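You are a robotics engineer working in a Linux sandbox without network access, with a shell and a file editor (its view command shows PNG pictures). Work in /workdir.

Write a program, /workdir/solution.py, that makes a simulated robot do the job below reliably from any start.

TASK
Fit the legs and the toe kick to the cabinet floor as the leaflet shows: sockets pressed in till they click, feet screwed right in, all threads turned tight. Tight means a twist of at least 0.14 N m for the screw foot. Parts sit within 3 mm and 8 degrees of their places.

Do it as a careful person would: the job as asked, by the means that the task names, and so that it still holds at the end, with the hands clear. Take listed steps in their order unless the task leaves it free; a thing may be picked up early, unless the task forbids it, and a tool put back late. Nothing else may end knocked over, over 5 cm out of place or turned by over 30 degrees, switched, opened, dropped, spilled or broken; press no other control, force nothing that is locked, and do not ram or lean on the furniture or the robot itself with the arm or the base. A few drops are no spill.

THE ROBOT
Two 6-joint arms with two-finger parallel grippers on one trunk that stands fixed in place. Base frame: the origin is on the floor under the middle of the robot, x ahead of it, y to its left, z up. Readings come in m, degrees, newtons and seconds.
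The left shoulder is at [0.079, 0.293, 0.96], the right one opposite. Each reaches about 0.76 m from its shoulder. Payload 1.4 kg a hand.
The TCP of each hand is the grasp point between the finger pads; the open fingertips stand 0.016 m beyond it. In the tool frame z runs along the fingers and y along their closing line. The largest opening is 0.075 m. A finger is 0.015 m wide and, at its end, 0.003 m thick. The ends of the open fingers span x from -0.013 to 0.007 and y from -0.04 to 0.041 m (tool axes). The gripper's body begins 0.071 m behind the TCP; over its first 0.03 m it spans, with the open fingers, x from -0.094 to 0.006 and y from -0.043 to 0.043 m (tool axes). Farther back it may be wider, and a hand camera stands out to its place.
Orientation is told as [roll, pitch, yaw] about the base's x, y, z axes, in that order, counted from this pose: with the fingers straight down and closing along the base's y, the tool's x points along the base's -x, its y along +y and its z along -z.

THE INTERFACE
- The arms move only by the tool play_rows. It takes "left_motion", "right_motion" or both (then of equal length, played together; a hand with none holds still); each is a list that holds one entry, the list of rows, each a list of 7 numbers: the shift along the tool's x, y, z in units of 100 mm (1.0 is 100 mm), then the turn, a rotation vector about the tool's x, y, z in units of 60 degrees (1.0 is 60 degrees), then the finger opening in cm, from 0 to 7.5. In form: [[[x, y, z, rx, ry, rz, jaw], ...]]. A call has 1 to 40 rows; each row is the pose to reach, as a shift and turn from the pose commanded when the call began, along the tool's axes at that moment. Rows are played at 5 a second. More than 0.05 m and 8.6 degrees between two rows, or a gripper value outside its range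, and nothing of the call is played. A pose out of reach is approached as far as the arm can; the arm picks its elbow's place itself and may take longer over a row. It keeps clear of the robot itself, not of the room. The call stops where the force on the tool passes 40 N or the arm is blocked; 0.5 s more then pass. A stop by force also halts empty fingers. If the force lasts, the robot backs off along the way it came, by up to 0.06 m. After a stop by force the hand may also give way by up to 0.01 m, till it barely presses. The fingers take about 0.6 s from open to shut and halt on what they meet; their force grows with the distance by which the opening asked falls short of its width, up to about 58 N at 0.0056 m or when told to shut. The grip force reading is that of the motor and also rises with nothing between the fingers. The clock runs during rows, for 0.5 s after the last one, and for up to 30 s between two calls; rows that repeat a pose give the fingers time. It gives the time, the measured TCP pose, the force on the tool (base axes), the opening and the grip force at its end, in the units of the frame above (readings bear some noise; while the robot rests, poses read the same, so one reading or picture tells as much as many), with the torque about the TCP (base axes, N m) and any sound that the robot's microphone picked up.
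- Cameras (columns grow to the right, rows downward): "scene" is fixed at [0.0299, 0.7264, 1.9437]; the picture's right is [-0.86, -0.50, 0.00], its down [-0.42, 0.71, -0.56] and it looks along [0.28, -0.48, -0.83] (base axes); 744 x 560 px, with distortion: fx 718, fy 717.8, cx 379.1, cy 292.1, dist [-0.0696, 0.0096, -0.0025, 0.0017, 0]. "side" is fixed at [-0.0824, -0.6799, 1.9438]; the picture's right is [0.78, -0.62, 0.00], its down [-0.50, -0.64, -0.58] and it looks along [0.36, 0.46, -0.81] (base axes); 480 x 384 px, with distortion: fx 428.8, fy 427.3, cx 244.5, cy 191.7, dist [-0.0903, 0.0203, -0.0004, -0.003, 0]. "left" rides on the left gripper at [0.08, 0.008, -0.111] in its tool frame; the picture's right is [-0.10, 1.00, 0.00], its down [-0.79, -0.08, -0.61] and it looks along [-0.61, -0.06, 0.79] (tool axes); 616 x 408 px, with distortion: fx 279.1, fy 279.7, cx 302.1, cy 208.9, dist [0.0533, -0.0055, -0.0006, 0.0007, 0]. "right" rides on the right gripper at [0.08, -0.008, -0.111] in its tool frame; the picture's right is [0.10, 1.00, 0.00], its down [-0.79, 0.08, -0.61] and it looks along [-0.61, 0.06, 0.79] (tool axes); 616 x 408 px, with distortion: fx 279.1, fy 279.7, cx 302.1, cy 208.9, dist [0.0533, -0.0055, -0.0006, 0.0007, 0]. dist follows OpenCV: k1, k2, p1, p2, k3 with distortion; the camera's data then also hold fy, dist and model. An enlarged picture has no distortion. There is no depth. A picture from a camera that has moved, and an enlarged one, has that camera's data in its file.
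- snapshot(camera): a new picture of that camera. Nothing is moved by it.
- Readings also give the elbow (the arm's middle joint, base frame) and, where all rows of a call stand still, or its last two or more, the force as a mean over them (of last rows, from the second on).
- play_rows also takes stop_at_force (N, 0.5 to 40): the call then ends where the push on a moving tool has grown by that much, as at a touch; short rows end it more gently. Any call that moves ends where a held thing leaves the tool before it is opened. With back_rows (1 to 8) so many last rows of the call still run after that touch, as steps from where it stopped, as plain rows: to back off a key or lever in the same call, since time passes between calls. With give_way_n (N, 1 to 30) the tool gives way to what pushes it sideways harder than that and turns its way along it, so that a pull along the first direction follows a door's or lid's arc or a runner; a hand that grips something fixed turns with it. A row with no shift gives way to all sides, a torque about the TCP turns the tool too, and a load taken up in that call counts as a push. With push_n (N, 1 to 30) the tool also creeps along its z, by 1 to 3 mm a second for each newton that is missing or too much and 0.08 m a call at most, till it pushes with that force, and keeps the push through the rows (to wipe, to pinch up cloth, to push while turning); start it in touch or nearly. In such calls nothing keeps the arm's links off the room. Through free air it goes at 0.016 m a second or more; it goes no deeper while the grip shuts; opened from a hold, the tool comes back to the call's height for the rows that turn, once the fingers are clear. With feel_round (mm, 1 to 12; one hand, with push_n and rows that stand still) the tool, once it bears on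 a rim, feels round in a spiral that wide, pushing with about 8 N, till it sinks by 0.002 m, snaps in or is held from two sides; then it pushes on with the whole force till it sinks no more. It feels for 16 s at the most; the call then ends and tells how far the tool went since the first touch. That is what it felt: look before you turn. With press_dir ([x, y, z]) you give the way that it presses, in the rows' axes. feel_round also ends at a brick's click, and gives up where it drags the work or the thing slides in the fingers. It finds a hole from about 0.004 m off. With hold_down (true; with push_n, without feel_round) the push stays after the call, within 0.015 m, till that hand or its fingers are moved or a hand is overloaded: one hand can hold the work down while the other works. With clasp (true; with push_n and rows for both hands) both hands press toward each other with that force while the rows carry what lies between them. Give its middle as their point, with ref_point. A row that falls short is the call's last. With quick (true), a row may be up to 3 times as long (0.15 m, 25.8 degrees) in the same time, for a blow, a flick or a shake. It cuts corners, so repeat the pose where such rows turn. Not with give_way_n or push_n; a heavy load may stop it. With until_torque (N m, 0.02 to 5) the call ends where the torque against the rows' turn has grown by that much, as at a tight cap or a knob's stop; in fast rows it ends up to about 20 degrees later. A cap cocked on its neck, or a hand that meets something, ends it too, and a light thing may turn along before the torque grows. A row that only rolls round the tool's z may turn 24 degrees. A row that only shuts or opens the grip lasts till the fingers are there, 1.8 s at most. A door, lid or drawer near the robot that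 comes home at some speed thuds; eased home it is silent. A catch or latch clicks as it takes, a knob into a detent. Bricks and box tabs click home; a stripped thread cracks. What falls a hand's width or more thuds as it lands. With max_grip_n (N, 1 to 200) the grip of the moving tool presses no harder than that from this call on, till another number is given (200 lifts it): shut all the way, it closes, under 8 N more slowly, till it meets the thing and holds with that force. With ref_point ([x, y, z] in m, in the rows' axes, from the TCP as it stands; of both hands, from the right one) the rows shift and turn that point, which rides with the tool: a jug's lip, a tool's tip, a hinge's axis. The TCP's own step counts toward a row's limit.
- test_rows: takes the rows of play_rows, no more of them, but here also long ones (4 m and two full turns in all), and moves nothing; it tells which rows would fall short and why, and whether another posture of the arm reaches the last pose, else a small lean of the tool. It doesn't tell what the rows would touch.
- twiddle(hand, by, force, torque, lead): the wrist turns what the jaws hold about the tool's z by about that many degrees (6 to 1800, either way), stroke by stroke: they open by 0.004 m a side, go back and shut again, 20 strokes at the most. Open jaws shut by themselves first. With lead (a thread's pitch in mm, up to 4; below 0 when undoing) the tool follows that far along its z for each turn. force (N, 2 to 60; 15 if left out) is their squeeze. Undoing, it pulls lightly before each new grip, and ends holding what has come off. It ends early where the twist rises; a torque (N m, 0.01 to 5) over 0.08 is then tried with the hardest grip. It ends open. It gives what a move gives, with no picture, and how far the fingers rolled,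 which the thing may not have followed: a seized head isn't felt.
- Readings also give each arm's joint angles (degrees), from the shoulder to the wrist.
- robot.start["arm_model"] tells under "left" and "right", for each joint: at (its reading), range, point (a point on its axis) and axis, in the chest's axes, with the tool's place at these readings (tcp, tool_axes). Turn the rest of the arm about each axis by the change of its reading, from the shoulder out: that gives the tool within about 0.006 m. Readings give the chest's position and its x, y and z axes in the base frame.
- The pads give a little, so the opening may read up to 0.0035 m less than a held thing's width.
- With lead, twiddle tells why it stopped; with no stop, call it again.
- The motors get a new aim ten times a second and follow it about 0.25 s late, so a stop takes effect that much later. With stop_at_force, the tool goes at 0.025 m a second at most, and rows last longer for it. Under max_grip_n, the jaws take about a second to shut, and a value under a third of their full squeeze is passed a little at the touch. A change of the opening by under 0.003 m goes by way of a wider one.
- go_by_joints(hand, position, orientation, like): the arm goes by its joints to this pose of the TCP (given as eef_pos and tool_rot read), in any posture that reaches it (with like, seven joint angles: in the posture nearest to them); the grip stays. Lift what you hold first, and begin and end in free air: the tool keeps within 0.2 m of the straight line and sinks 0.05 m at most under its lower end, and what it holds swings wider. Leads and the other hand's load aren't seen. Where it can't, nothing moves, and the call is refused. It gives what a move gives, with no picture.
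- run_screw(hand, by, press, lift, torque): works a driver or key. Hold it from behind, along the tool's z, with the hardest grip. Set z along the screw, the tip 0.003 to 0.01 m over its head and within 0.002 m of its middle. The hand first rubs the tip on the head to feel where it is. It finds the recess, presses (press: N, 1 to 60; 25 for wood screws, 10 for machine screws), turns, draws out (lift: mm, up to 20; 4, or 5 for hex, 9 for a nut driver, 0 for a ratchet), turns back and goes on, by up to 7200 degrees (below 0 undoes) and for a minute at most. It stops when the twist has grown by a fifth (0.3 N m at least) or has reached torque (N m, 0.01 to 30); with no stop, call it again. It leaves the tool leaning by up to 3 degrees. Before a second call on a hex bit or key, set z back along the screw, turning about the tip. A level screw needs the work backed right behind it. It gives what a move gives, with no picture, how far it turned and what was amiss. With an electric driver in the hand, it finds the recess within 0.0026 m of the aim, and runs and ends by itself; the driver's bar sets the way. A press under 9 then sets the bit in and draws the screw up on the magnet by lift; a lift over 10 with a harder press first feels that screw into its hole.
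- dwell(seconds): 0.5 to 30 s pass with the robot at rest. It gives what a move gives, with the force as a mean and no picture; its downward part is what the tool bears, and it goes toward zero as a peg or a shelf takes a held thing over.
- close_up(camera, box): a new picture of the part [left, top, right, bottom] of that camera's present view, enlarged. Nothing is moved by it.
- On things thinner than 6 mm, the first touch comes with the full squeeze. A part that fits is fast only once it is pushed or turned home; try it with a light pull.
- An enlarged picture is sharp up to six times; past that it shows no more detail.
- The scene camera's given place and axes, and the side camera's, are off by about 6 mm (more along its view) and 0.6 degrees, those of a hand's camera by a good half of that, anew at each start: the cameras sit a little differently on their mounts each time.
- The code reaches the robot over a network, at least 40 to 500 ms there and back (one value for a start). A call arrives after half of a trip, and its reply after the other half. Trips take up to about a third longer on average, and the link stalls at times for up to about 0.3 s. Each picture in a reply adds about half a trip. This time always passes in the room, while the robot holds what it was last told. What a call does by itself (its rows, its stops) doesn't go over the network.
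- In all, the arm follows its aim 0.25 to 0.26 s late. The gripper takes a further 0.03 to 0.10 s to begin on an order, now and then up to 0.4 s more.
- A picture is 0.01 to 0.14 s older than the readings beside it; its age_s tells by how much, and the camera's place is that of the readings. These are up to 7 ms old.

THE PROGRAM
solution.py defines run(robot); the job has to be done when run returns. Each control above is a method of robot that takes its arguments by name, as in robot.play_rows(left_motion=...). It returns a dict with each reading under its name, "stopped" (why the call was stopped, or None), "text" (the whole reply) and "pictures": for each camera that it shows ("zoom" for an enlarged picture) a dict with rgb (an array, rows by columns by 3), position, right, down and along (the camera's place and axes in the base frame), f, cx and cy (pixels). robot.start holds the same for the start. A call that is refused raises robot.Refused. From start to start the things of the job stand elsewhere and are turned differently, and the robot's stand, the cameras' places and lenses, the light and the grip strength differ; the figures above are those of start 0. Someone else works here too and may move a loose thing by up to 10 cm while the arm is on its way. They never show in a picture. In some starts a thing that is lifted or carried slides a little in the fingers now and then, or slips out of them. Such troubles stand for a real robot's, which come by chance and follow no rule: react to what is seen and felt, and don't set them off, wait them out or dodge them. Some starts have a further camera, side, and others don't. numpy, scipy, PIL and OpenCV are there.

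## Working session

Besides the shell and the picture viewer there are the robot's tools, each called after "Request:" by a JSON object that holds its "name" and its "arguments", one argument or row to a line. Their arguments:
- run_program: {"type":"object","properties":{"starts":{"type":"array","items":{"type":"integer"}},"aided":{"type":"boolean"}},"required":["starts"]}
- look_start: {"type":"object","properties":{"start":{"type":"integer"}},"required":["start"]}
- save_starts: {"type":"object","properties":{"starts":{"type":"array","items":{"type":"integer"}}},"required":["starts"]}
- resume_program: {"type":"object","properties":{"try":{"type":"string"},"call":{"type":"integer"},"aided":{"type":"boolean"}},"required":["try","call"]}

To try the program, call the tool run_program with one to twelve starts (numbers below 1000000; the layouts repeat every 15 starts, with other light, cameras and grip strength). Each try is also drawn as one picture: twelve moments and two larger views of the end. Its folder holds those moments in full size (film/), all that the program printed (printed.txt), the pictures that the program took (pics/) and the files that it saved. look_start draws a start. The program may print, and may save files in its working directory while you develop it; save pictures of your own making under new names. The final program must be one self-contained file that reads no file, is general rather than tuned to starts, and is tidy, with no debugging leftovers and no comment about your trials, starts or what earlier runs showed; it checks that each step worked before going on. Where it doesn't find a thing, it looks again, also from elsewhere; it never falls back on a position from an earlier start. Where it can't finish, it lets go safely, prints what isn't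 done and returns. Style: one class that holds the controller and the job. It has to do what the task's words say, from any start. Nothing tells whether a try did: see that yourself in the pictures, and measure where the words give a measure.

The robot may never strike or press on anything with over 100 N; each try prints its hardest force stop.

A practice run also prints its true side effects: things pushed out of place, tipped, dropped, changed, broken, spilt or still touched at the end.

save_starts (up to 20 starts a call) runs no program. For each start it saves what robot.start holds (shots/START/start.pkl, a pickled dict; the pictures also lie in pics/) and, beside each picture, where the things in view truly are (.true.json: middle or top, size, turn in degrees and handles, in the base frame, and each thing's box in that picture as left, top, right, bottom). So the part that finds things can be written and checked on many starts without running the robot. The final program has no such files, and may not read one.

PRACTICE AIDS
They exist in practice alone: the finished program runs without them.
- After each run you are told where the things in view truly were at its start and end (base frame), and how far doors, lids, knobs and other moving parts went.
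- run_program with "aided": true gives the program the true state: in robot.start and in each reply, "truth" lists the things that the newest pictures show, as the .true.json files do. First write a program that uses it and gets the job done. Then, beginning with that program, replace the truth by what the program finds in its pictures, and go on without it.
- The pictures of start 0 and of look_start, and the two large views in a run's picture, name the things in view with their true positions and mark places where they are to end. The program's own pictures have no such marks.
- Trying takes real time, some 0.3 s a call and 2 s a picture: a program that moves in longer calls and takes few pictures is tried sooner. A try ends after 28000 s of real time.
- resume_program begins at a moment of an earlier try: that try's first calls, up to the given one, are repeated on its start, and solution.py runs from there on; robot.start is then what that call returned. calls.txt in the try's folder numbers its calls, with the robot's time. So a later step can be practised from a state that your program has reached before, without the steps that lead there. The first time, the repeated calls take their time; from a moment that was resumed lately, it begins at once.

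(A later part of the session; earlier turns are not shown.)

```bash
cd /workdir; cat src/a_geometry.py src/b_camera.py src/c_shapes.py src/d_parts.py
```

```text
"""Fits the legs and the toe kick to the cabinet floor.

Everything is worked out in the floor's frame: the origin lies on the bench under the middle of the hole
pattern, x points to the floor's back, y to its left and z up. Lengths are in metres, angles in radians.
"""
import itertools
from functools import lru_cache
from types import SimpleNamespace

import cv2
import numpy as np
from scipy import ndimage
from scipy.optimize import least_squares
from scipy.spatial import ConvexHull
from scipy.spatial.distance import cdist
from scipy.spatial.transform import Rotation

MM = 0.001
DEG = np.pi / 180
HANDS = ("left", "right")
BENCH_HEIGHT = 0.74
FLOOR_TOP = 18 * MM
FLOOR_X = (-0.1552, 0.1248)
FLOOR_Y = (-0.18, 0.18)
LEGS = np.array([(0.075, 0.12), (0.075, -0.12), (-0.075, 0.12), (-0.075, -0.12)])
FRONT_LEGS = (2, 3)
PEGS = np.array([(x, y) for x in (-19 * MM, 19 * MM) for y in (-19 * MM, 19 * MM)])
HOLES = np.array([(*(leg + peg), FLOOR_TOP) for leg in LEGS for peg in PEGS])
UP = np.array([0.0, 0.0, 1.0])
FINGERS_DOWN = np.diag([-1.0, 1.0, -1.0])
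OPEN = 75 * MM
STIFFNESS = np.array([80.0, 80.0, 80.0, 10.0, 10.0, 10.0])  # N m per radian that a joint trails its aim


# ---------------------------------------------------------------------------------------------- rigid poses

def rigid(axes=np.eye(3), place=(0.0, 0.0, 0.0)):
    """4 x 4 poses from axes and places; both may be stacks."""
    axes, place = np.asarray(axes, float), np.asarray(place, float)
    pose = np.zeros(np.broadcast_shapes(axes.shape[:-2], place.shape[:-1]) + (4, 4))
    pose[..., :3, :3], pose[..., :3, 3], pose[..., 3, 3] = axes, place, 1.0
    return pose


def shift(x=0.0, y=0.0, z=0.0):
    return rigid(place=(x, y, z))


def about(axis, angle):
    """Turns about the x (0), y (1) or z (2) axis."""
    angle = np.asarray(angle, float)
    axes = np.zeros(angle.shape + (3, 3))
    i, j = (axis + 1) % 3, (axis + 2) % 3
    axes[..., axis, axis] = 1.0
    axes[..., i, i] = axes[..., j, j] = np.cos(angle)
    axes[..., j, i] = np.sin(angle)
    axes[..., i, j] = -np.sin(angle)
    return axes


def spin(axis, angle):
    return rigid(about(axis, angle))


def level(x, y, z, yaw=0.0):
    return rigid(about(2, yaw), (x, y, z))


def inverse(pose):
    axes = np.swapaxes(pose[..., :3, :3], -1, -2)
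    return rigid(axes, -(axes @ pose[..., :3, 3:])[..., 0])


def carry(pose, points):
    return np.asarray(points) @ np.swapaxes(pose[..., :3, :3], -1, -2) + pose[..., None, :3, 3]


def from_twist(twist):
    """The pose with this shift and rotation vector."""
    twist = np.asarray(twist, float)
    return rigid(Rotation.from_rotvec(twist[..., 3:]).as_matrix(), twist[..., :3])


def to_twist(pose):
    return np.concatenate([pose[..., :3, 3], Rotation.from_matrix(pose[..., :3, :3]).as_rotvec()], -1)


def blend(start, end, share):
    """Poses at these shares of the straight way between two poses."""
    return start @ from_twist(np.multiply.outer(share, to_twist(inverse(start) @ end)))


def heading(pose):
    return np.arctan2(pose[..., 1, 0], pose[..., 0, 0])


def lean(pose):
    return np.arccos(np.clip(pose[..., 2, 2], -1, 1))


def wrap(angle, period=2 * np.pi):
    return (angle + period / 2) % period - period / 2


def unit(vector):
    return vector / np.maximum(np.linalg.norm(vector, axis=-1, keepdims=True), 1e-12)


def apart(a, b):
    """Distance between the origins of two poses."""
    return np.linalg.norm(a[..., :3, 3] - b[..., :3, 3], axis=-1)


def tool_pose(place, yaw=0.0, pitch=0.0):
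    """A hand whose fingers close level and lean by pitch towards yaw, with the camera below them."""
    return rigid(about(2, yaw) @ about(1, -np.asarray(pitch)) @ FINGERS_DOWN, place)


# ----------------------------------------------------------------------------------------------- kinematics
# Joints: swivel, shoulder, elbow, wrist pitch, wrist bend, roll.

def arm_links(model, chest):
    """Link lengths and joint limits out of the robot's own description of an arm."""
    point, axis = np.array(model["point"]) + chest, np.array(model["axis"])
    at, limits = np.radians(model["at"]), np.radians(model["range"])
    outward = np.cross(axis[1], UP)
    upper, fore = point[3] - point[1], point[4] - point[3]
    wrist = point[5] - axis[5] * (axis[5] @ (point[5] - point[4]))
    swivel = np.abs(limits[0]).min()
    return SimpleNamespace(
        base=np.array([*point[0, :2], point[1, 2]]), shoulder=outward @ (point[1] - point[0]),
        upper=np.linalg.norm(upper), fore=np.linalg.norm(fore), wrist=np.linalg.norm(wrist - point[4]),
        crank=np.arctan2(outward @ fore, fore[2]) - at[1] - at[3],
        tcp=np.array(model["tool_axes"]) @ (np.array(model["tcp"]) + chest - wrist),
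        limits=np.array([(-swivel, swivel), limits[1], limits[3], limits[4], limits[5] - np.pi / 2, limits[6]]))


def arm_points(links, joints):
    """Places of the elbow, the wrist's pitch axis and the wrist's centre."""
    swivel, shoulder, elbow, pitch = np.moveaxis(joints, -1, 0)[:4]
    out, up, points = links.shoulder, 0.0, []
    for length, angle in ((links.upper, shoulder), (links.fore, shoulder + elbow + links.crank),
                          (links.wrist, shoulder + elbow + pitch)):
        out, up = out + length * np.sin(angle), up + length * np.cos(angle)
        points.append(links.base + np.stack([out * np.cos(swivel), out * np.sin(swivel), up], -1))
    return points


def forward(links, joints):
    axes = (about(2, joints[..., 0]) @ about(1, joints[..., 1:4].sum(-1))
            @ about(0, joints[..., 4]) @ about(2, joints[..., 5]))
    return rigid(axes, arm_points(links, joints)[2] + axes @ links.tcp)


def backward(links, pose):
    """Joints for a pose, elbow up, and the length by which the arm could still stretch."""
    wrist = pose[..., :3, 3] - pose[..., :3, :3] @ links.tcp - links.base
    swivel = np.arctan2(wrist[..., 1], wrist[..., 0])
    axes = about(2, -swivel) @ pose[..., :3, :3]
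    slope = np.arctan2(axes[..., 0, 2], axes[..., 2, 2]) % (2 * np.pi)
    out = np.hypot(wrist[..., 0], wrist[..., 1]) - links.shoulder - links.wrist * np.sin(slope)
    up = wrist[..., 2] - links.wrist * np.cos(slope)
    span = np.hypot(out, up)
    fold = np.arccos(np.clip((span ** 2 - links.upper ** 2 - links.fore ** 2) / (2 * links.upper * links.fore), -1, 1))
    shoulder = np.arctan2(out, up) - np.arctan2(links.fore * np.sin(fold), links.upper + links.fore * np.cos(fold))
    elbow = fold - links.crank
    joints = np.stack([swivel, shoulder, elbow, slope - shoulder - elbow, -np.arcsin(np.clip(axes[..., 1, 2], -1, 1)),
                       np.arctan2(axes[..., 1, 0], axes[..., 1, 1])], -1)
    return joints, links.upper + links.fore - span


def jacobian(links, joints):
    """Shift and turn of the TCP, in the base's axes, per radian of each joint."""
    step = 1e-5
    here, moved = forward(links, joints), forward(links, joints + step * np.eye(6))
    turn = Rotation.from_matrix(moved[:, :3, :3] @ here[:3, :3].T).as_rotvec()
    return np.hstack([moved[:, :3, 3] - here[:3, 3], turn]).T / step


# What the readings don't tell is held in one vector of errors per arm.
ZEROS, SAG, PLAY, OFFSET, STAND, MOUNT = (slice(*ends) for ends in ((0, 6), (6, 12), (12, 18), (18, 21), (21, 27), (27, 33)))
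ERROR_SPREAD = np.r_[np.array([0.5, 0.7, 0.7, 3, 3, 3]) * DEG, np.array([0.01, 0.4, 0.4, 0.5, 0.4, 0.01]) * DEG, [0.1 * DEG] * 6,
                     [2.5 * MM] * 3, np.array([15, 15, 6]) * MM, [1 * DEG] * 3, [2.5 * MM] * 3, [0.3 * DEG] * 3]
WRIST_LEVERS = np.array([(0.23, 0, -0.015), (0, 0.08, -0.05), (-0.054, 0, -0.015)])  # the offset per radian of the wrist's zeros
OVERTRAVEL = 5 * DEG  # how far beyond the motors' range the links have their stops


def joint_errors(errors, joints, play=0.0):
    """How far the links stand from what the motors read."""
    shoulder, fore, slope = (joints[..., 1:n].sum(-1) for n in (2, 3, 4))
    none, hand = np.zeros_like(slope), np.sin(slope) * np.cos(joints[..., 4])
    load = np.stack([none, np.sin(shoulder) + 0.7 * np.sin(fore) + 0.2 * hand - 1, np.sin(fore) + 0.3 * hand - 1,
                     hand, np.sin(joints[..., 4]) * np.cos(slope), none], -1)
    return errors[ZEROS] + errors[SAG] * load + errors[PLAY] * play


def hand_offset(errors):
    """A shift of the hand that is the same in all postures, except that it costs reach near full stretch."""
    return WRIST_LEVERS @ errors[ZEROS][3:] + errors[OFFSET]


def outreach(links, joints):
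    """The direction from the shoulder to the wrist's pitch axis, and how much farther the arm could stretch."""
    way = arm_points(links, joints)[1] - links.base - links.shoulder * about(2, joints[..., 0])[..., 0]
    return unit(way), links.upper + links.fore - np.linalg.norm(way, axis=-1)


def true_stand(arm, errors):
    """From the robot's base frame to the floor's frame, as this arm sees it."""
    return arm.stand @ rigid(place=arm.links.base) @ from_twist(errors[STAND]) @ rigid(place=hand_offset(errors) - arm.links.base)


def true_pose(arm, joints, play=0.0, errors=None):
    errors = arm.errors if errors is None else errors
    angles = joints + joint_errors(errors, joints, play)
    way, stretch = outreach(arm.links, angles)
    along = np.abs(way @ hand_offset(errors))
    lost = along ** 2 / np.maximum(4 * stretch, along + 1e-9)
    return true_stand(arm, errors) @ rigid(place=-lost[..., None] * way) @ forward(arm.links, angles)


def joints_for(arm, pose):
    """Motor angles that truly put the TCP at a pose, and how much room (radians) the tightest joint has left."""
    links, offset, pose = arm.links, hand_offset(arm.errors), inverse(true_stand(arm, arm.errors)) @ pose
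    angles, stretch = backward(links, pose)
    way = outreach(links, angles)[0]
    along = np.abs(way @ offset)
    lost = stretch - np.maximum(stretch + np.sqrt(np.maximum(stretch ** 2 - along ** 2, 0)), along) / 2
    angles = backward(links, rigid(place=lost[..., None] * way) @ pose)[0]
    joints, bodily = angles - joint_errors(arm.errors, angles), backward(links, rigid(place=offset) @ pose)[0]
    room, more = (np.minimum(one - links.limits[:, 0], links.limits[:, 1] - one).min(-1) for one in (joints, bodily))
    spare = 2 * (stretch - along) / (links.upper + links.fore)
    return joints, np.min([room, more + OVERTRAVEL, np.sign(spare) * np.sqrt(np.abs(spare)) - 4 * DEG], 0)


# -------------------------------------------------------------------------------------------------- pictures

def make_view(picture):
    """A picture with its lens; pose is the camera's as the robot gives it, until it is corrected."""
    axes = np.array([picture[name] for name in ("right", "down", "along")], float).T
    left, _, right = np.linalg.svd(axes)
    return SimpleNamespace(
        rgb=np.asarray(picture["rgb"]), pose=rigid(left @ right, picture["position"]),
        focal=np.array([picture["f"], picture.get("fy", picture["f"])], float),
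        centre=np.array([picture["cx"], picture["cy"]], float),
        dist=np.array(picture["dist"] if picture.get("dist") is not None else np.zeros(5), float),
        size=np.array(picture["rgb"].shape[1::-1]), hand=None, screens=[], blurs={})


def project(view, points, pose=None):
    """Pixels of points; those behind the camera or beyond the lens's reach land far outside the picture."""
    pose = view.pose if pose is None else pose
    local = (points - pose[:3, 3]) @ pose[:3, :3]
    depth = np.maximum(local[..., 2], 1e-4)
    x, y = local[..., 0] / depth, local[..., 1] / depth
    if view.dist.any():
        k1, k2, p1, p2, k3 = view.dist
        r2 = np.minimum(x * x + y * y, 2.5)
        gain = 1 + r2 * (k1 + r2 * (k2 + r2 * k3))
        x, y = x * gain + 2 * p1 * x * y + p2 * (r2 + 2 * x * x), y * gain + p1 * (r2 + 2 * y * y) + 2 * p2 * x * y
    return np.clip(np.stack([x, y], -1) * view.focal + view.centre, -1e4, 1e4)


def in_picture(view, pixels, border=2):
    return ((pixels >= border) & (pixels < view.size - 1 - border)).all(-1)


def rays(view, pixels):
    """Directions of pixels in the camera's own axes."""
    lens = np.array([[view.focal[0], 0, view.centre[0]], [0, view.focal[1], view.centre[1]], [0, 0, 1]])
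    flat = cv2.undistortPoints(np.asarray(pixels, float).reshape(-1, 1, 2), lens, view.dist)[:, 0]
    return np.c_[flat, np.ones(len(flat))]


def on_plane(pose, directions, height):
    directions = directions @ pose[:3, :3].T
    return pose[:3, 3] + directions * ((height - pose[2, 3]) / np.minimum(directions[:, 2], -1e-6))[:, None]


def sample(image, pixels):
    pixels = np.asarray(pixels, np.float32)
    return cv2.remap(image, pixels[..., 0], pixels[..., 1], cv2.INTER_LINEAR, borderMode=cv2.BORDER_REPLICATE)


def dark_spots(view, width):
    """Centres of small dark ovals on a light ground, up to about width pixels across."""
    grey = view.rgb.astype(np.float32).mean(2)
    size = 2 * int(0.7 * width) + 3
    ground = cv2.morphologyEx(cv2.GaussianBlur(grey, (0, 0), 0.7), cv2.MORPH_CLOSE, np.ones((size, size), np.uint8))
    dark = (ground - grey) / (ground + 1)
    labels, _ = ndimage.label((dark > 0.27) & (ground > 0.3 * np.percentile(grey, 98)))
    spots = []
    for number, box in enumerate(ndimage.find_objects(labels), 1):
        spot = labels[box] == number
        if max(spot.shape) > 1.3 * width + 2 or spot.sum() < max(3, 0.5 * spot.size, 0.015 * width ** 2):
            continue
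        box = tuple(slice(max(side.start - 2, 0), side.stop + 2) for side in box)
        weight = np.clip(dark[box] - 0.1, 0, 0.35)
        rim = np.r_[weight[0], weight[-1], weight[:, 0], weight[:, -1]]
        if rim.max() < 0.12:
            row, column = ndimage.center_of_mass(weight)
            spots.append((box[1].start + column, box[0].start + row))
    return np.array(spots).reshape(-1, 2)


def match_pattern(points):
    """The level pose of the hole pattern among points, with its back facing away from the robot, or None."""
    best, best_score = None, 5.5
    gaps = points[None, :, :2] - points[:, None, :2]
    for first, second in zip(*np.nonzero(np.abs(np.linalg.norm(gaps, axis=2) - 38 * MM) < 3 * MM)):
        for turn, hole in itertools.product((0, np.pi / 2), HOLES):
            pose = level(*points[first, :2], 0, np.arctan2(*gaps[first, second, ::-1]) + turn) @ shift(*-hole[:2])
            for reach in (15 * MM, 7 * MM):
                distance = np.linalg.norm(carry(pose, HOLES)[:, None, :2] - points[None, :, :2], axis=2)
                near = distance.min(1) < reach
                if near.sum() < 6:
                    break
                model, seen = HOLES[near, :2] @ [1, 1j], points[distance.argmin(1)[near], :2] @ [1, 1j]
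                yaw = np.angle(np.vdot(model - model.mean(), seen - seen.mean()))
                middle = seen.mean() - np.exp(1j * yaw) * model.mean()
                pose = level(middle.real, middle.imag, 0, yaw)
            else:
                score = np.clip(1.2 - distance.min(1) / (10 * MM), 0, 1).sum()
< truncated lines 324-398 >
...ners)


def convex(corners):
    """A convex body: its planes, and a ball round it."""
    middle = corners.mean(0)
    return SimpleNamespace(planes=np.unique(ConvexHull(corners).equations.round(7), axis=0), corners=corners,
                           middle=middle, radius=np.linalg.norm(corners - middle, axis=1).max())


def joined(*prisms):
    return SimpleNamespace(edges=np.vstack([one.edges for one in prisms]),
                           solids=[solid for one in prisms for solid in one.solids],
                           corners=np.vstack([one.corners for one in prisms]))


def hidden(points, eye, solids, pose=np.eye(4), margin=0.0):
    """Which points these solids, grown by a margin, hide from the eye."""
    points, eye = carry(inverse(pose), points), carry(inverse(pose), [eye])[0]
    ways = unit(points - eye)
    covered = np.zeros(len(points), bool)
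    for solid in solids:
        near = np.linalg.norm(np.cross(ways, solid.middle - eye), axis=1) < solid.radius + 2 * margin
        near = np.nonzero(near & ~covered)[0]
        outside = solid.planes[:, :3] @ eye + solid.planes[:, 3] - margin
        slope = (points[near] - eye) @ solid.planes[:, :3].T
        share = -outside / np.where(np.abs(slope) < 1e-9, 1e-9, slope)
        enter = np.where(slope <= -1e-9, share, 0).max(1, initial=0)
        covered[near] = enter < np.where(slope > -1e-9, share, 1).min(1, initial=1)
    return covered


def visible_edges(view, shape, pose, screens=()):
    """The rows of a shape's edges that a view shows, past the screens: pairs of a shape and its pose."""
    points, eye = shape.edges[:, :3], carry(inverse(pose), [view.pose[:3, 3]])[0]
    towards = unit(eye - points)
    first, second = (np.sum(towards * shape.edges[:, n:n + 3], 1) > 0 for n in (6, 9))
    rows = np.nonzero(np.where(shape.edges[:, 12] > 0, first | second, first != second))[0]
    rows = rows[in_picture(view, project(view, carry(pose, points[rows])), 4)]
    rows = rows[~hidden(points[rows] + towards[rows] * 0.4 * MM, eye, shape.solids)]
    for screen, screen_pose in (*view.screens, *screens):
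        lifted = carry(pose, points[rows] + towards[rows] * 1.5 * MM)
        rows = rows[~hidden(lifted, view.pose[:3, 3], screen.solids, screen_pose, 0.7 * MM)]
    return rows


def smoothed(view, level_number):
    """The picture at a contrast that shows dark things too, blurred by 2 ** level_number * 0.7 pixels."""
    if level_number not in view.blurs:
        toned = (view.rgb / np.float32(np.percentile(view.rgb[::4, ::4], 80) + 10) + np.float32(0.04)) ** np.float32(0.6)
        view.blurs[level_number] = cv2.GaussianBlur(toned.astype(np.float32), (0, 0), 0.7 * 2 ** level_number)
    return view.blurs[level_number]


def edge_profiles(view, shape, pose, reach, screens=(), steps=12):
    """How much of an edge the picture shows across each visible edge point, within reach (metres) either way.

    Gives the profiles, the shift across each edge per twist of the shape, the profiles' step in metres, and each
    point's share: points that fall together in the picture count as one.
    """
    rows = visible_edges(view, shape, pose, screens)
    points, tangents = shape.edges[rows, :3], shape.edges[rows, 3:6]
    pixels = project(view, carry(pose, points))
    slopes = np.stack([project(view, carry(pose, points + 1e-5 * axis)) - pixels for axis in np.eye(3)], -1) / 1e-5
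    along = (slopes @ tangents[..., None])[..., 0]
    scale = view.focal[0] / np.linalg.norm(carry(pose, [shape.corners.mean(0)])[0] - view.pose[:3, 3])
    keep = np.linalg.norm(along, axis=1) > 0.25 * scale
    if not keep.any():
        return None
    points, pixels, slopes, along = points[keep], pixels[keep], slopes[keep], unit(along[keep])
    across = along[:, ::-1] * [1, -1]
    step = max(reach * scale / steps, 0.5)
    image = smoothed(view, int(np.clip(np.log2(step * 1.3), 0, 4)))
    line = pixels[:, None] + np.arange(-steps - 1, steps + 2)[:, None] * step * across[:, None]
    wide = np.clip(scale * 0.7 * MM, 1, 5) * along[:, None]
    colours = [sample(image, line + n * wide) for n in (-1, 0, 1)]
    change = sum(colours) / 3
    change = np.linalg.norm(change[:, 2:] - change[:, :-2], axis=2) / min(step, 1.0)
    crossing = np.linalg.norm(colours[2] - colours[0], axis=2)[:, 1:-1] / max(1.0, np.linalg.norm(wide[0]) / step / 2)
    moves = (across[:, None] @ slopes)[:, 0] / scale
    shares = 1 / np.maximum(1 - cdist(pixels, pixels, "sqeuclidean") / (2.5 * MM * scale) ** 2, 0).sum(1)
    return SimpleNamespace(shares=shares, change=change, clean=change / (change + 0.7 * crossing + 0.05),
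                           moves=np.c_[moves, np.cross(points, moves)], step=step / scale, pixel=1 / scale)


def edge_peaks(profile, count=3):
    """Offsets (metres) and weights of the clearest edges in each profile."""
    change = profile.change
    left, middle, right = change[:, :-2], change[:, 1:-1], change[:, 2:]
    weights = np.where((middle > left) & (middle >= right), profile.clean[:, 1:-1] ** 2, 0)
    weights *= (middle / ndimage.maximum_filter1d(change + 1e-6, 7, axis=1)[:, 1:-1]) ** 2
    offsets = np.arange(middle.shape[1]) - middle.shape[1] // 2 + (left - right) / np.minimum(2 * (left - 2 * middle + right), -1e-9)
    best = np.argsort(-weights, axis=1)[:, :count]
    weights = np.take_along_axis(weights, best, 1)
    return np.where(weights > 0, np.take_along_axis(offsets, best, 1), 0) * profile.step, weights


def edge_evidence(views, shape, pose, reach, screens):
    """The edge profiles of several views as one, with their peaks; None where too little of the shape shows."""
    profiles = [profile for profile in (edge_profiles(view, shape, pose, reach, screens) for view in views) if profile]
    if sum(len(profile.shares) for profile in profiles) < 8:
        return None
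    offsets, weights = (np.vstack(column) for column in zip(*map(edge_peaks, profiles)))
    steps, pixels, shares = (np.concatenate([getattr(profile, name) * np.ones(len(profile.shares)) for profile in profiles])
                             for name in ("step", "pixel", "shares"))
    return SimpleNamespace(moves=np.vstack([profile.moves for profile in profiles]), offsets=offsets, weights=weights,
                           steps=steps, pixels=pixels, shares=shares, clean=np.vstack([profile.clean for profile in profiles]))


def likely_states(evidence, root, count):
    """The best few of many random states (twists in units of their spread), by the edges that they would lie on."""
    tries = np.vstack([np.zeros(6), np.random.default_rng(0).uniform(-2.3, 2.3, (1500, 6))])
    tries *= np.where(np.linalg.norm(evidence.moves @ root, axis=0) > 0.3 * np.linalg.norm(evidence.steps), 1, 0)
    tries[::2] *= 0.5
    marks = np.pad(ndimage.gaussian_filter1d(evidence.clean ** 2, 0.8, axis=1), ((0, 0), (1, 1)))
    shifts = tries @ (evidence.moves @ root).T / evidence.steps
    places = np.clip(np.rint(shifts).astype(int) + marks.shape[1] // 2, 0, marks.shape[1] - 1)
    merit, best = np.average(marks[np.arange(len(marks)), places], 1, evidence.shares) - 0.002 * (tries ** 2).sum(1), []
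    for _ in range(count):
        best.append(merit.argmax())
        merit[((shifts - shifts[best[-1]]) ** 2).mean(1) < 4] = -np.inf
    return tries[list(dict.fromkeys(best))]


def refine_shape(views, shape, guess, root, state, reach, screens):
    """Draws a shape's edges onto the nearest ones in the views, with a shrinking reach."""
    for last in (False, False, True):
        evidence = edge_evidence(views, shape, guess @ from_twist(root @ state), 1.5 * MM if last else reach, screens)
        if evidence is None:
            return None
        moves, change = evidence.moves @ root, np.zeros(6)
        for width in (2.5, 2.0, 1.5, 1.2, 1.0):
            sigma = width * np.hypot(evidence.steps, 0.15 * MM)
            misses = evidence.offsets - (moves @ change)[:, None]
            belief = evidence.weights * np.exp(-0.5 * (misses / sigma[:, None]) ** 2)
            belief *= 1.4 * evidence.shares[:, None] / (belief.sum(1, keepdims=True) + 0.08)
            doubt = np.linalg.inv(moves.T @ (moves * (belief.sum(1) / (3 * sigma) ** 2)[:, None]) + np.eye(6))
            change = change + doubt @ (moves.T @ ((belief * misses).sum(1) / (3 * sigma) ** 2) - state - change)
        state, reach = state + change, max(reach / 2, 2 * MM)
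    misses = (evidence.offsets - (moves @ change)[:, None]) / np.hypot(0.7 * evidence.pixels, 0.35 * MM)[:, None]
    score = np.average((np.clip(evidence.weights / 0.3, 0, 1) * np.exp(-0.5 * misses ** 2)).max(1), weights=evidence.shares)
    return SimpleNamespace(pose=guess @ from_twist(root @ state), covariance=root @ doubt @ root.T, score=score,
                           count=evidence.shares.sum(), merit=score - 0.002 * state @ state)


def best_of(fits):
    return max(filter(None, fits), key=lambda fit: fit.merit, default=None)


def fit_shape(views, shape, guess, spread, screens=(), starts=4):
    """The pose of a shape whose edges lie best on those in the views, or None where too little of it shows.

    spread tells how far the guess may be off: six deviations in its own axes, or the root of a covariance.
    The result's score is the share of the visible edge points that were found.
    """
    root = np.diag(spread) if np.ndim(spread) == 1 else spread
    swings = root[:3] + np.cross(root[3:].T, shape.corners[:, None]).swapaxes(1, 2)
    reach = max(2.4 * np.linalg.norm(swings, axis=2).max(), 2 * MM)
    evidence = edge_evidence(views, shape, guess, reach, screens)
    if evidence is None:
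        return None
    return best_of(refine_shape(views, shape, guess, root, state, max(reach / 3, 2 * MM), screens)
                   for state in likely_states(evidence, root, starts))


def finger_shape():
    """One finger in the tool's axes, with its pad in the plane y = 0."""
    rings = [(16, -10, 4, 3), (-5, -16, 6, 8), (-35, -35, 7, 20), (-55, -50, 8, 29), (-71, -100, 8, 29)]
    corners = [np.array([(x, y, z) for x in (near, far) for y in (0, thick)]) * MM for z, near, far, thick in rings]
    return SimpleNamespace(solids=[convex(np.vstack(pair)) for pair in zip(corners, corners[1:])])


FINGER = finger_shape()
PALM = prism(box((-94, 7), (-45, 45)), -101, -62, spacing=200)


def gripper_screens(tcp, gap):
    return [(PALM, tcp), (FINGER, tcp @ shift(y=gap / 2)), (FINGER, tcp @ shift(y=-gap / 2) @ np.diag([1.0, -1.0, 1.0, 1.0]))]


# Each part's origin is the middle of its lowest face as it is fitted; the clip's tab points along -x.
SOCKET = joined(prism(square(53.2), 10, 13.5), prism(square(39.5), 13.5, 37), prism(square(19.8), 14, 37, solid=False),
                *(prism(disc(7, 12) + peg / MM, 0, 10) for peg in PEGS))
TUBE = joined(prism(disc(34), 20, 91), prism(disc(26.8), 20, 91, solid=False), prism(square(17.6), 0, 20, spacing=1.5))
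FOOT = joined(prism(disc(54.2), 26.5, 41.3), prism(disc(23.8, 24), 0, 26.5),
              prism(disc(45.3), 41, 42, solid=False), prism(disc(40.8), 41, 42, solid=False))
CLIP = joined(prism(disc(42.5), 0, 18), prism(disc(35.4), 0, 18, solid=False), prism(box((-34.3, -20.5), (-4, 4)), 0, 18),
              prism(np.array([(-10.7, 0), (10.7, 0), (10.7, 12), (6, 18), (-6, 18), (-10.7, 12)]), -37.1, -34.3,
                    spin(2, np.pi / 2) @ spin(0, np.pi / 2)))
# The toe kick's origin is the middle of its back's lower edge; its channels face +x.
KICK = joined(prism(box((-16, 0), (-180, 180)), 0, 100, spacing=6),
              *(prism(box((0, depth), sorted((y + side * inner, y + side * outer))), low, high, spacing=5)
                for y in (-120, 120) for side in (-1, 1)
                for depth, inner, outer, low, high in ((7, 5.8, 15.2, 11.5, 58), (0.6, 15.2, 25.6, 15, 54.5))))
STAND_TOP = 6 * MM
STAND_SHAPE = joined(prism(box((-38, 22), (-92, 92)), -6, 0, spacing=20),
                     *(prism(box((-28, 12), (y - 14, y + 14)), 0, 20, spacing=20) for y in (-70, 70)))
POCKETS = np.array([(x, y, 6 * MM) for x in (-45 * MM, 45 * MM) for y in (-45 * MM, 45 * MM)])
HOLDER = joined(prism(square(160), 0, 24, spacing=6), *(prism(disc(27, 16) + pocket[:2] / MM, 6, 24, solid=False) for pocket in POCKETS))
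LEG_HOLES = joined(*(prism(disc(8, 12) + peg / MM, 17, 18, solid=False) for peg in PEGS))
FLOOR = joined(prism(box(np.divide(FLOOR_X, MM), np.divide(FLOOR_Y, MM)), 0, FLOOR_TOP / MM, spacing=8))
LEAFLET = joined(prism(box((0, 0.5), (-210, 210)), 4, 301, spin(1, 30 * DEG), spacing=12),
                 prism(box((2, 200), (-210, 210)), 0, 1, spacing=12))
LEAFLET_ROOM = joined(prism(np.array([(0, 0), (200, 0), (152, 263)]), -213, 213, spin(0, np.pi / 2), spacing=600))
# The bench, with the room that is left to the equipment beside the job.
BENCH = joined(prism(square(3000), -50, 0, spacing=3000), prism(box((80, 600), (500, 1000)), 0, 55, spacing=3000))


def make_kind(name, shape, count, colour, turns, tilts, middle, **lengths):
    """A kind of thing: how many there are, under how many turns it looks alike (0 if round), the tilts (degrees) at
    which it can rest and the height of its middle. The fingers take it at the height grip, where it has its width.
    It first meets its leg at the height entry, sinks by dip at least where it finds the opening, and goes down to seat."""
    return SimpleNamespace(name=name, shape=shape, count=count, colour=colour, turns=turns, tilts=tilts, middle=middle * MM,
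                           large=bool(np.ptp(shape.corners[:, 1]) > 0.1), **{key: value * MM for key, value in lengths.items()})


KINDS = {kind.name: kind for kind in (
    make_kind("floor", FLOOR, 1, None, 1, (0,), 9),
    make_kind("leaflet", LEAFLET, 1, None, 1, (0,), 0),
    make_kind("holder", HOLDER, 2, None, 4, (0,), 12),
    make_kind("toe kick", KICK, 1, "grey", 1, (0,), 50, width=16, grip=83),
    make_kind("socket", SOCKET, 4, "grey", 4, (0, 106, 180), 22, width=39.5, grip=29, entry=18, seat=9, dip=1.3),
    make_kind("tube", TUBE, 4, "grey", 4, (0, 90, 180), 55, width=34, grip=67, entry=46, seat=24.5, dip=2),
    make_kind("clip", CLIP, 2, "orange", 1, (0,), 9, width=42.5, grip=14, entry=115.5, seat=46, dip=2),
    make_kind("foot", FOOT, 4, "grey", 0, (0, 60, 90, 180), 32, width=54.2, grip=35, entry=115.5, seat=111, dip=2.3))}
LEG_PARTS = ("socket", "tube", "clip", "foot")
LARGE_THINGS = ("holder", "toe kick")
THREAD_PITCH = 5 * MM
FOOT_HOME = 96 * MM
OVER_FOOT = 140 * MM  # a hand that would hold a foot this high is clear of one on its tube
CLIP_SLACK = 3 * DEG  # how far a clip's tab may point aside
TIGHT = 0.42  # N m, well over the twist that counts as tight
KICK_WEIGHT = 4.0  # N
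CLICK_FORCE = 20.0  # N
DRAG_FORCE = 18.0  # N, well over what it takes to slide the floor
KICK_GAP = 55 * MM
KICK_LIFT = 40 * MM  # this high, the channels are over the tabs and the lower edge still meets them
KICK_HOME = shift(-112.5 * MM, 0, FLOOR_TOP)
KICK_READY = shift(-134 * MM, 0, FLOOR_TOP)  # where the toe kick is stood before it is hung
```

```bash
cd /workdir; sed -n 88,128p src/b_camera.py; sed -n 1,40p src/c_shapes.py; cat src/e_search.py
```

```text
                pose = level(middle.real, middle.imag, 0, yaw)
            else:
                score = np.clip(1.2 - distance.min(1) / (10 * MM), 0, 1).sum()
                if score > best_score and len(set(np.nonzero(near)[0] // 4)) > 2:
                    best, best_score = pose, score
    if best is not None and best[:2, 0] @ best[:2, 3] < 0:
        best = best @ spin(2, np.pi)
    return best


def pose_from_holes(view, spots, guess, spread, reach):
    """The camera's pose from the holes that lie within reach (pixels) of where a guess puts them.

    Gives the pose, its covariance in the camera's axes and the number of holes, or None.
    """
    pose, fit = guess, None
    for reach in (reach, max(reach / 3, 1.5), 1.2):
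        distance = np.linalg.norm(project(view, HOLES, pose)[:, None] - spots[None], axis=2)
        near = distance.min(1, initial=np.inf) < reach
        if near.sum() < 4:
            return None
        holes, pixels = HOLES[near], spots[distance.argmin(1)[near]]
        fit = least_squares(lambda twist: np.r_[(project(view, holes, guess @ from_twist(twist)) - pixels).ravel() / 0.15,
                                                twist / spread], np.zeros(6), loss="soft_l1", x_scale=spread)
        pose = guess @ from_twist(fit.x)
    return SimpleNamespace(pose=pose, covariance=np.linalg.inv(fit.jac.T @ fit.jac), count=len(holes))


def search_holes(view, spots, tcp):
    """Like pose_from_holes for a hand's camera whose pose may still be off by several degrees about the TCP."""
    directions, guesses = rays(view, spots), []
    for turn in itertools.product(np.arange(-9, 10, 3) * DEG, repeat=3):
        guess = tcp @ from_twist(np.r_[0, 0, 0, turn]) @ inverse(tcp) @ view.pose
        offsets = (HOLES[None, :, :2] - on_plane(guess, directions, FLOOR_TOP)[:, None, :2]).reshape(-1, 2)
        offsets = offsets[np.linalg.norm(offsets, axis=1) < 45 * MM]
        if len(offsets):
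            votes = np.clip(1 - np.linalg.norm(offsets[:, None] - offsets[None], axis=2) / (8 * MM), 0, 1).sum(1)
            guesses.append((votes.max(), shift(*offsets[votes.argmax()]) @ guess))
    guesses.sort(key=lambda entry: -entry[0])
    fits = [pose_from_holes(view, spots, guess, np.r_[[0.03] * 3, [0.1] * 3], 8) for _, guess in guesses[:6]]
    return max((fit for fit in fits if fit and fit.count >= 8), key=lambda fit: fit.count, default=None)


# ----------------------------------------------------------------------------------------------------- shapes
# A shape is a set of convex prisms with points along their edges. Sizes here are in millimetres.

def box(x, y):
    return np.array([(x[0], y[0]), (x[1], y[0]), (x[1], y[1]), (x[0], y[1])], float)


def square(side):
    return box((-side / 2, side / 2), (-side / 2, side / 2))


def disc(diameter, sides=36):
    angles = np.arange(sides) * 2 * np.pi / sides
    return diameter / 2 * np.c_[np.cos(angles), np.sin(angles)]


def prism(outline, low, high, pose=np.eye(4), solid=True, spacing=2.5):
    """A prism over an anticlockwise outline; one that is not solid is a hole or a line, and shows its top alone."""
    sides = np.roll(outline, -1, 0) - outline
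    tangents = np.c_[unit(sides), np.zeros(len(sides))]
    normals = np.cross(tangents, UP)
    edges = []
    for corner, side, tangent, normal, before in zip(outline, sides, tangents, normals, np.roll(normals, 1, 0)):
        runs = [(np.r_[corner, high], np.r_[side, 0], UP, normal if solid else UP, True)]
        if solid:
            runs += [(np.r_[corner, low], np.r_[side, 0], -UP, normal, True),
                     (np.r_[corner, low], UP * (high - low), before, normal, before @ normal < 0.9)]
        for start, run, first, second, sharp in runs:
            count = max(1, int(np.linalg.norm(run) / spacing + 0.3))
            edges += [np.r_[(start + run * (n + 0.5) / count) * MM, unit(run), first, second, sharp] for n in range(count)]
    edges = np.array(edges)
    corners = carry(pose, np.array([(*corner, z) for corner in outline for z in (low, high)]) * MM)
    return SimpleNamespace(
        edges=np.hstack([carry(pose, edges[:, :3]), *(edges[:, n:n + 3] @ pose[:3, :3].T for n in (3, 6, 9)), edges[:, 12:]]),
        solids=[convex(corners)] if solid else [], corners=corners)


def convex(corners):


# ---------------------------------------------------------------------------------------------------- search

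BENCH_AREA = (-0.2, 0.39, -0.53, 0.58)
TILE = np.array(list(itertools.product((-0.23, 0.38), (-0.24, 0.24), (0.03,))))  # a third of the bench
LOOKOUTS = ((0.25, 0.1), (0.2, 0.36), (-0.08, 0.35), (0.0, 0.0), (0.25, -0.1), (0.2, -0.36), (-0.08, -0.35))
FOUND, HINT, LIKELY, SURE, CERTAIN = 0.45, 0.55, 0.6, 0.7, 0.76  # scores of fits


def resting(kind, tilt):
    """The pose of a thing that rests at this tilt (degrees) on the plane z = 0, with its middle over the origin."""
    pose = spin(1, tilt * DEG) @ shift(z=-kind.middle)
    return shift(z=-carry(pose, kind.shape.corners)[:, 2].min()) @ pose


def middle_of(thing):
    return carry(thing.pose, [(0, 0, thing.kind.middle)])[0]


def ground_height(places, grounds):
    """Height of the bench, or of the floor or holder that lies at these places."""
    heights = np.zeros(len(places))
    for shape, pose in grounds:
        local, low, high = carry(inverse(pose), places)[:, :2], shape.corners.min(0), shape.corners.max(0)
        heights[((local > low[:2]) & (local < high[:2])).all(1)] = high[2]
    return heights


def come_to_rest(kind, pose, grounds, eye):
    """Where a part that seems from an eye to lie at a pose would lie, if the edge of the floor or a holder is under it."""
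    middle, across = carry(pose, [kind.middle * UP])[0], np.cross(pose[:3, 2], UP)
    if np.linalg.norm(across) < 0.3 or not np.ptp(ground_height(carry(pose, kind.shape.corners), grounds)):
        return pose
    turns = Rotation.from_rotvec(np.outer(np.arange(-24, 25, 3) * DEG, unit(across))).as_matrix() @ pose[:3, :3]
    points = (kind.shape.edges[:, :3] - kind.middle * UP) @ turns.swapaxes(1, 2)
    for _ in range(3):
        heights = (ground_height((middle + points).reshape(-1, 3), grounds).reshape(len(turns), -1) - points[..., 2]).max(1)
        middle = middle + (eye - middle) * (heights.min() - middle[2]) / (eye[2] - middle[2])
    return rigid(turns[heights.argmin()], middle) @ shift(z=-kind.middle)


def resting_spread(pose, sideways, height, turn, roll, tilt=0.4 * DEG):
    """How far a resting thing may be from a guess, as the root of a covariance in its own axes."""
    root = np.zeros((6, 6))
    root[:3, :3] = pose[:3, :3].T * (sideways, sideways, height)
    if abs(pose[2, 2]) > 0.95:
        root[3:, 3:] = np.diag([tilt, tilt, max(turn, roll)])
    else:
        root[3:, 3:] = np.c_[pose[2, :3] * turn, unit(np.cross(pose[2, :3], UP)) * 3 * DEG, UP * max(roll, DEG)]
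    return root


def held_spread(load, scale):
    """How far a thing in the hand may be from a guess: it slides and pivots between the pads, and a tube may be turned."""
    hand = inverse(load.grip)
    axes = hand[:3, :3]
    root = np.block([[axes, np.cross(hand[:3, 3], axes.T).T], [0 * axes, axes]])
    across = 0.7 if load.kind.large else scale
    root = root * np.r_[np.array([2.2 * scale, across, 2.2 * scale]) * MM, np.array([across, 2.5 * scale, across]) * DEG]
    return np.linalg.cholesky(root @ root.T + np.diag([0, 0, 0, 0, 0, (8 * DEG * scale * (load.kind.name == "tube")) ** 2]))


def coarse_view(view, place, scale):
    """A view shrunk to about scale pixels a metre at a place, with its colours and edges of eight directions marked."""
    share = min(1.0, scale * np.linalg.norm(place - view.pose[:3, 3]) / view.focal[0])
    rgb = cv2.resize(view.rgb, None, fx=share, fy=share, interpolation=cv2.INTER_AREA)
    small = SimpleNamespace(**{**vars(view), "rgb": rgb, "focal": view.focal * share, "blurs": {},
                               "centre": (view.centre + 0.5) * share - 0.5, "size": np.array(rgb.shape[1::-1])})
    slopes = [cv2.Sobel(smoothed(small, 0), cv2.CV_32F, *order, scale=0.25) for order in ((1, 0), (0, 1))]
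    change = [np.linalg.norm(slopes[0] * float(np.cos(angle)) + slopes[1] * float(np.sin(angle)), axis=2)
              for angle in np.arange(8) * np.pi / 8]
    small.edges = np.stack([cv2.dilate((change[n] / (change[n] + 1.2 * change[n - 4] + 0.06)) ** 2, np.ones((3, 3), np.uint8))
                            for n in range(8)])
    red, green, blue = np.moveaxis(cv2.blur(rgb, (3, 3)) + np.float32(6), 2, 0)
    white = max(np.percentile(green, 97), 170)
    small.colours = {"grey": (red < 1.35 * blue) & (green < 0.8 * white), "orange": red > 1.5 * green, None: red > 0}
    return small


@lru_cache(4000)
def outline(name, direction):
    """Some edge points and tangents of a kind of thing as seen from a direction, and points on its face."""
    kind = KINDS[name]
    eye, points = np.array(direction, float), kind.shape.edges[:, :3]
    first, second = (kind.shape.edges[:, n:n + 3] @ eye > 0 for n in (6, 9))
    rows = np.nonzero(np.where(kind.shape.edges[:, 12] > 0, first | second, first != second))[0]
    rows = rows[~hidden(points[rows] + unit(eye) * 0.5 * MM, eye, kind.shape.solids)]
    rows = rows[np.linspace(0, len(rows) - 1, min(len(rows), 80)).astype(int)]
    return points[rows], kind.shape.edges[rows, 3:6], 0.85 * points[rows[::6]] + (0, 0, 0.15 * kind.middle)


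def rough_matches(small, kind, pose, places):
    """How well a thing, turned as in pose, would match the edges and colours of a coarse view at each place."""
    near = rigid(place=places.mean(0)) @ pose
    points, tangents, face = outline(kind.name, tuple(np.rint(4 * unit(carry(inverse(near), [small.pose[:3, 3]])[0]))))
    along = project(small, carry(near, points + MM * tangents)) - project(small, carry(near, points))
    bins = np.rint(np.arctan2(along[:, 0], -along[:, 1]) / (np.pi / 8)).astype(int) % 8
    pixels = project(small, carry(pose, np.vstack([points, face])) + places[:, None])
    columns, rows = np.moveaxis(np.clip(np.rint(pixels), 0, small.size - 1).astype(int), -1, 0)
    edges = small.edges[bins, rows[:, :len(points)], columns[:, :len(points)]]
    colour = small.colours[kind.colour][rows[:, len(points):], columns[:, len(points):]].mean(1)
    return np.where(in_picture(small, pixels[:, :len(points)]), edges, 0.2).mean(1) * np.minimum(0.5 + colour, 1)


def search_places(small, kind, area, grounds, step):
    """Places in an area at which a coarse view shows the kind's colour, in groups of near ones."""
    places = np.mgrid[area[0]:area[1]:step, area[2]:area[3]:step, 0:1].reshape(3, -1).T
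    places[:, 2] = ground_height(places, grounds)
    places = np.vstack([places, *(carry(pose, POCKETS) for shape, pose in grounds if shape is HOLDER)])
    pixels = project(small, places + UP * kind.middle)
    keep = in_picture(small, pixels) & (places[:, :2] > area[::2]).all(1) & (places[:, :2] < area[1::2]).all(1)
    colour = ndimage.uniform_filter(small.colours[kind.colour].astype(np.float32), 25)
    places = places[keep][colour[tuple(pixels[keep, ::-1].astype(int).T)] > (0.2 if kind.colour == "orange" else 0.55)]
    for screen, pose in small.screens:
        places = places[~hidden(places + UP * kind.middle, small.pose[:3, 3], screen.solids, pose)]
    cells = np.floor((places[:, :2] - area[::2]) / (18 * step)) @ (1, 100)
    return [places[cells == cell] for cell in np.unique(cells)]


def shows_enough(fit, kind, share=1.0):
    return fit.count > 0.11 * share * min(len(kind.shape.edges), 600)


def search_view(view, kind, tilts, area, grounds, known, count):
    """The best fits of a kind of thing, resting at one of these tilts, in an area of a view; not on known things."""
    step = 7 * MM if kind.large else 3.5 * MM
    centre = on_plane(view.pose, np.array([UP]), 0.0)[0]
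    small = coarse_view(view, np.r_[np.clip(centre[:2], area[::2], area[1::2]), 0], 2.2 / step)
    rough = []
    for places in search_places(small, kind, area, grounds, step):
        places = places[~overlaps(kind, places + UP * kind.middle, known)]
        for tilt in tilts if len(places) else ():
            span = 360 if tilt % 180 else 360 / kind.turns if kind.turns else 1
            yaws = np.arange(-30, 31, 3) if kind.large and kind.turns == 1 else np.arange(0, span, 6 if kind.large else 15)
            for yaw in yaws:
                pose = spin(2, yaw * DEG) @ resting(kind, tilt)
                marks = rough_matches(small, kind, pose, places)
                rough += [(marks[n], places[n], pose) for n in np.argsort(-marks)[:6] if marks[n] > 0.32]
    rough.sort(key=lambda entry: -entry[0])
    screens, tried, fits = [(thing.kind.shape, thing.pose) for thing in known], [], []
    for _, place, pose in rough[:1500]:
        rivals = [other for other_place, other in tried if np.linalg.norm((other_place - place) * (1, 1, 9)) < 7 * step]
        if len(rivals) < 2 and all(np.abs(other[:3, 2] - pose[:3, 2]).max() > 0.5 for other in rivals):
            tried.append((place, pose))
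            pose = come_to_rest(kind, rigid(place=place) @ pose, grounds, view.pose[:3, 3])
            spread = resting_spread(pose, step * 0.7, 2 * MM, (2 if kind.large else 6) * DEG, 20 * DEG * (kind.name == "tube"))
            fit = fit_shape([view], kind.shape, pose, spread, screens, 2)
            if fit and shows_enough(fit, kind):
                fit.kind, corners = kind, carry(fit.pose, kind.shape.corners)
                fits += [fit] * int(pose[2, 2] > 0.9 or (corners[:, 2] - ground_height(corners, grounds)).min() > -8 * MM)
        if len(tried) >= count:
            break
    return sorted(fits, key=lambda fit: -fit.merit)


def search_views(views, kind, area, screens=()):
    """The best fit of a large, level thing in an area of the bench, by all views together; or None."""
    spread = resting_spread(np.eye(4), 3 * MM, 0.3 * MM, 0.7 * DEG, 0, 0.1 * DEG)
    fits = [fit_shape(views, kind.shape, level(*fit.pose[:2, 3], 0, heading(fit.pose)), spread, screens)
            for view in views for fit in search_view(view, kind, (0,), area, [], [], 4)]
    return best_of(fits)


def overlaps(kind, middles, things):
    """Which middles of a kind of thing lie too near one of these things for both to be there."""
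    if kind.name == "holder":
        return np.array([any(thing.kind is kind and np.linalg.norm(middle_of(thing) - middle) < 0.15 for thing in things)
                         for middle in middles], bool)
    return distances(middles, [(thing.kind.shape, thing.pose) for thing in things if thing.kind.name != "holder"]) < 12 * MM


def distances(points, bodies, reach=30 * MM):
    """How far each point is from the nearest of some bodies (pairs of a shape and its pose), up to reach."""
    flat = points.reshape(-1, 3)
    nearest = np.full(len(flat), reach)
    if len(flat):
        low, high = flat.min(0), flat.max(0)
        for shape, pose in bodies:
            corners = carry(pose, shape.corners)
            start, end = corners.min(0) - reach, corners.max(0) + reach
            if (start > high).any() or (end < low).any():
                continue
            near = np.nonzero(flat[:, 2] < end[2])[0]
            near = near[((flat[near] > start) & (flat[near] < end)).all(1)]
            local = carry(inverse(pose), flat[near])
            for solid in shape.solids:
                nearest[near] = np.minimum(nearest[near], (local @ solid.planes[:, :3].T + solid.planes[:, 3]).max(1, initial=-1))
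    return nearest.reshape(points.shape[:-1])
```

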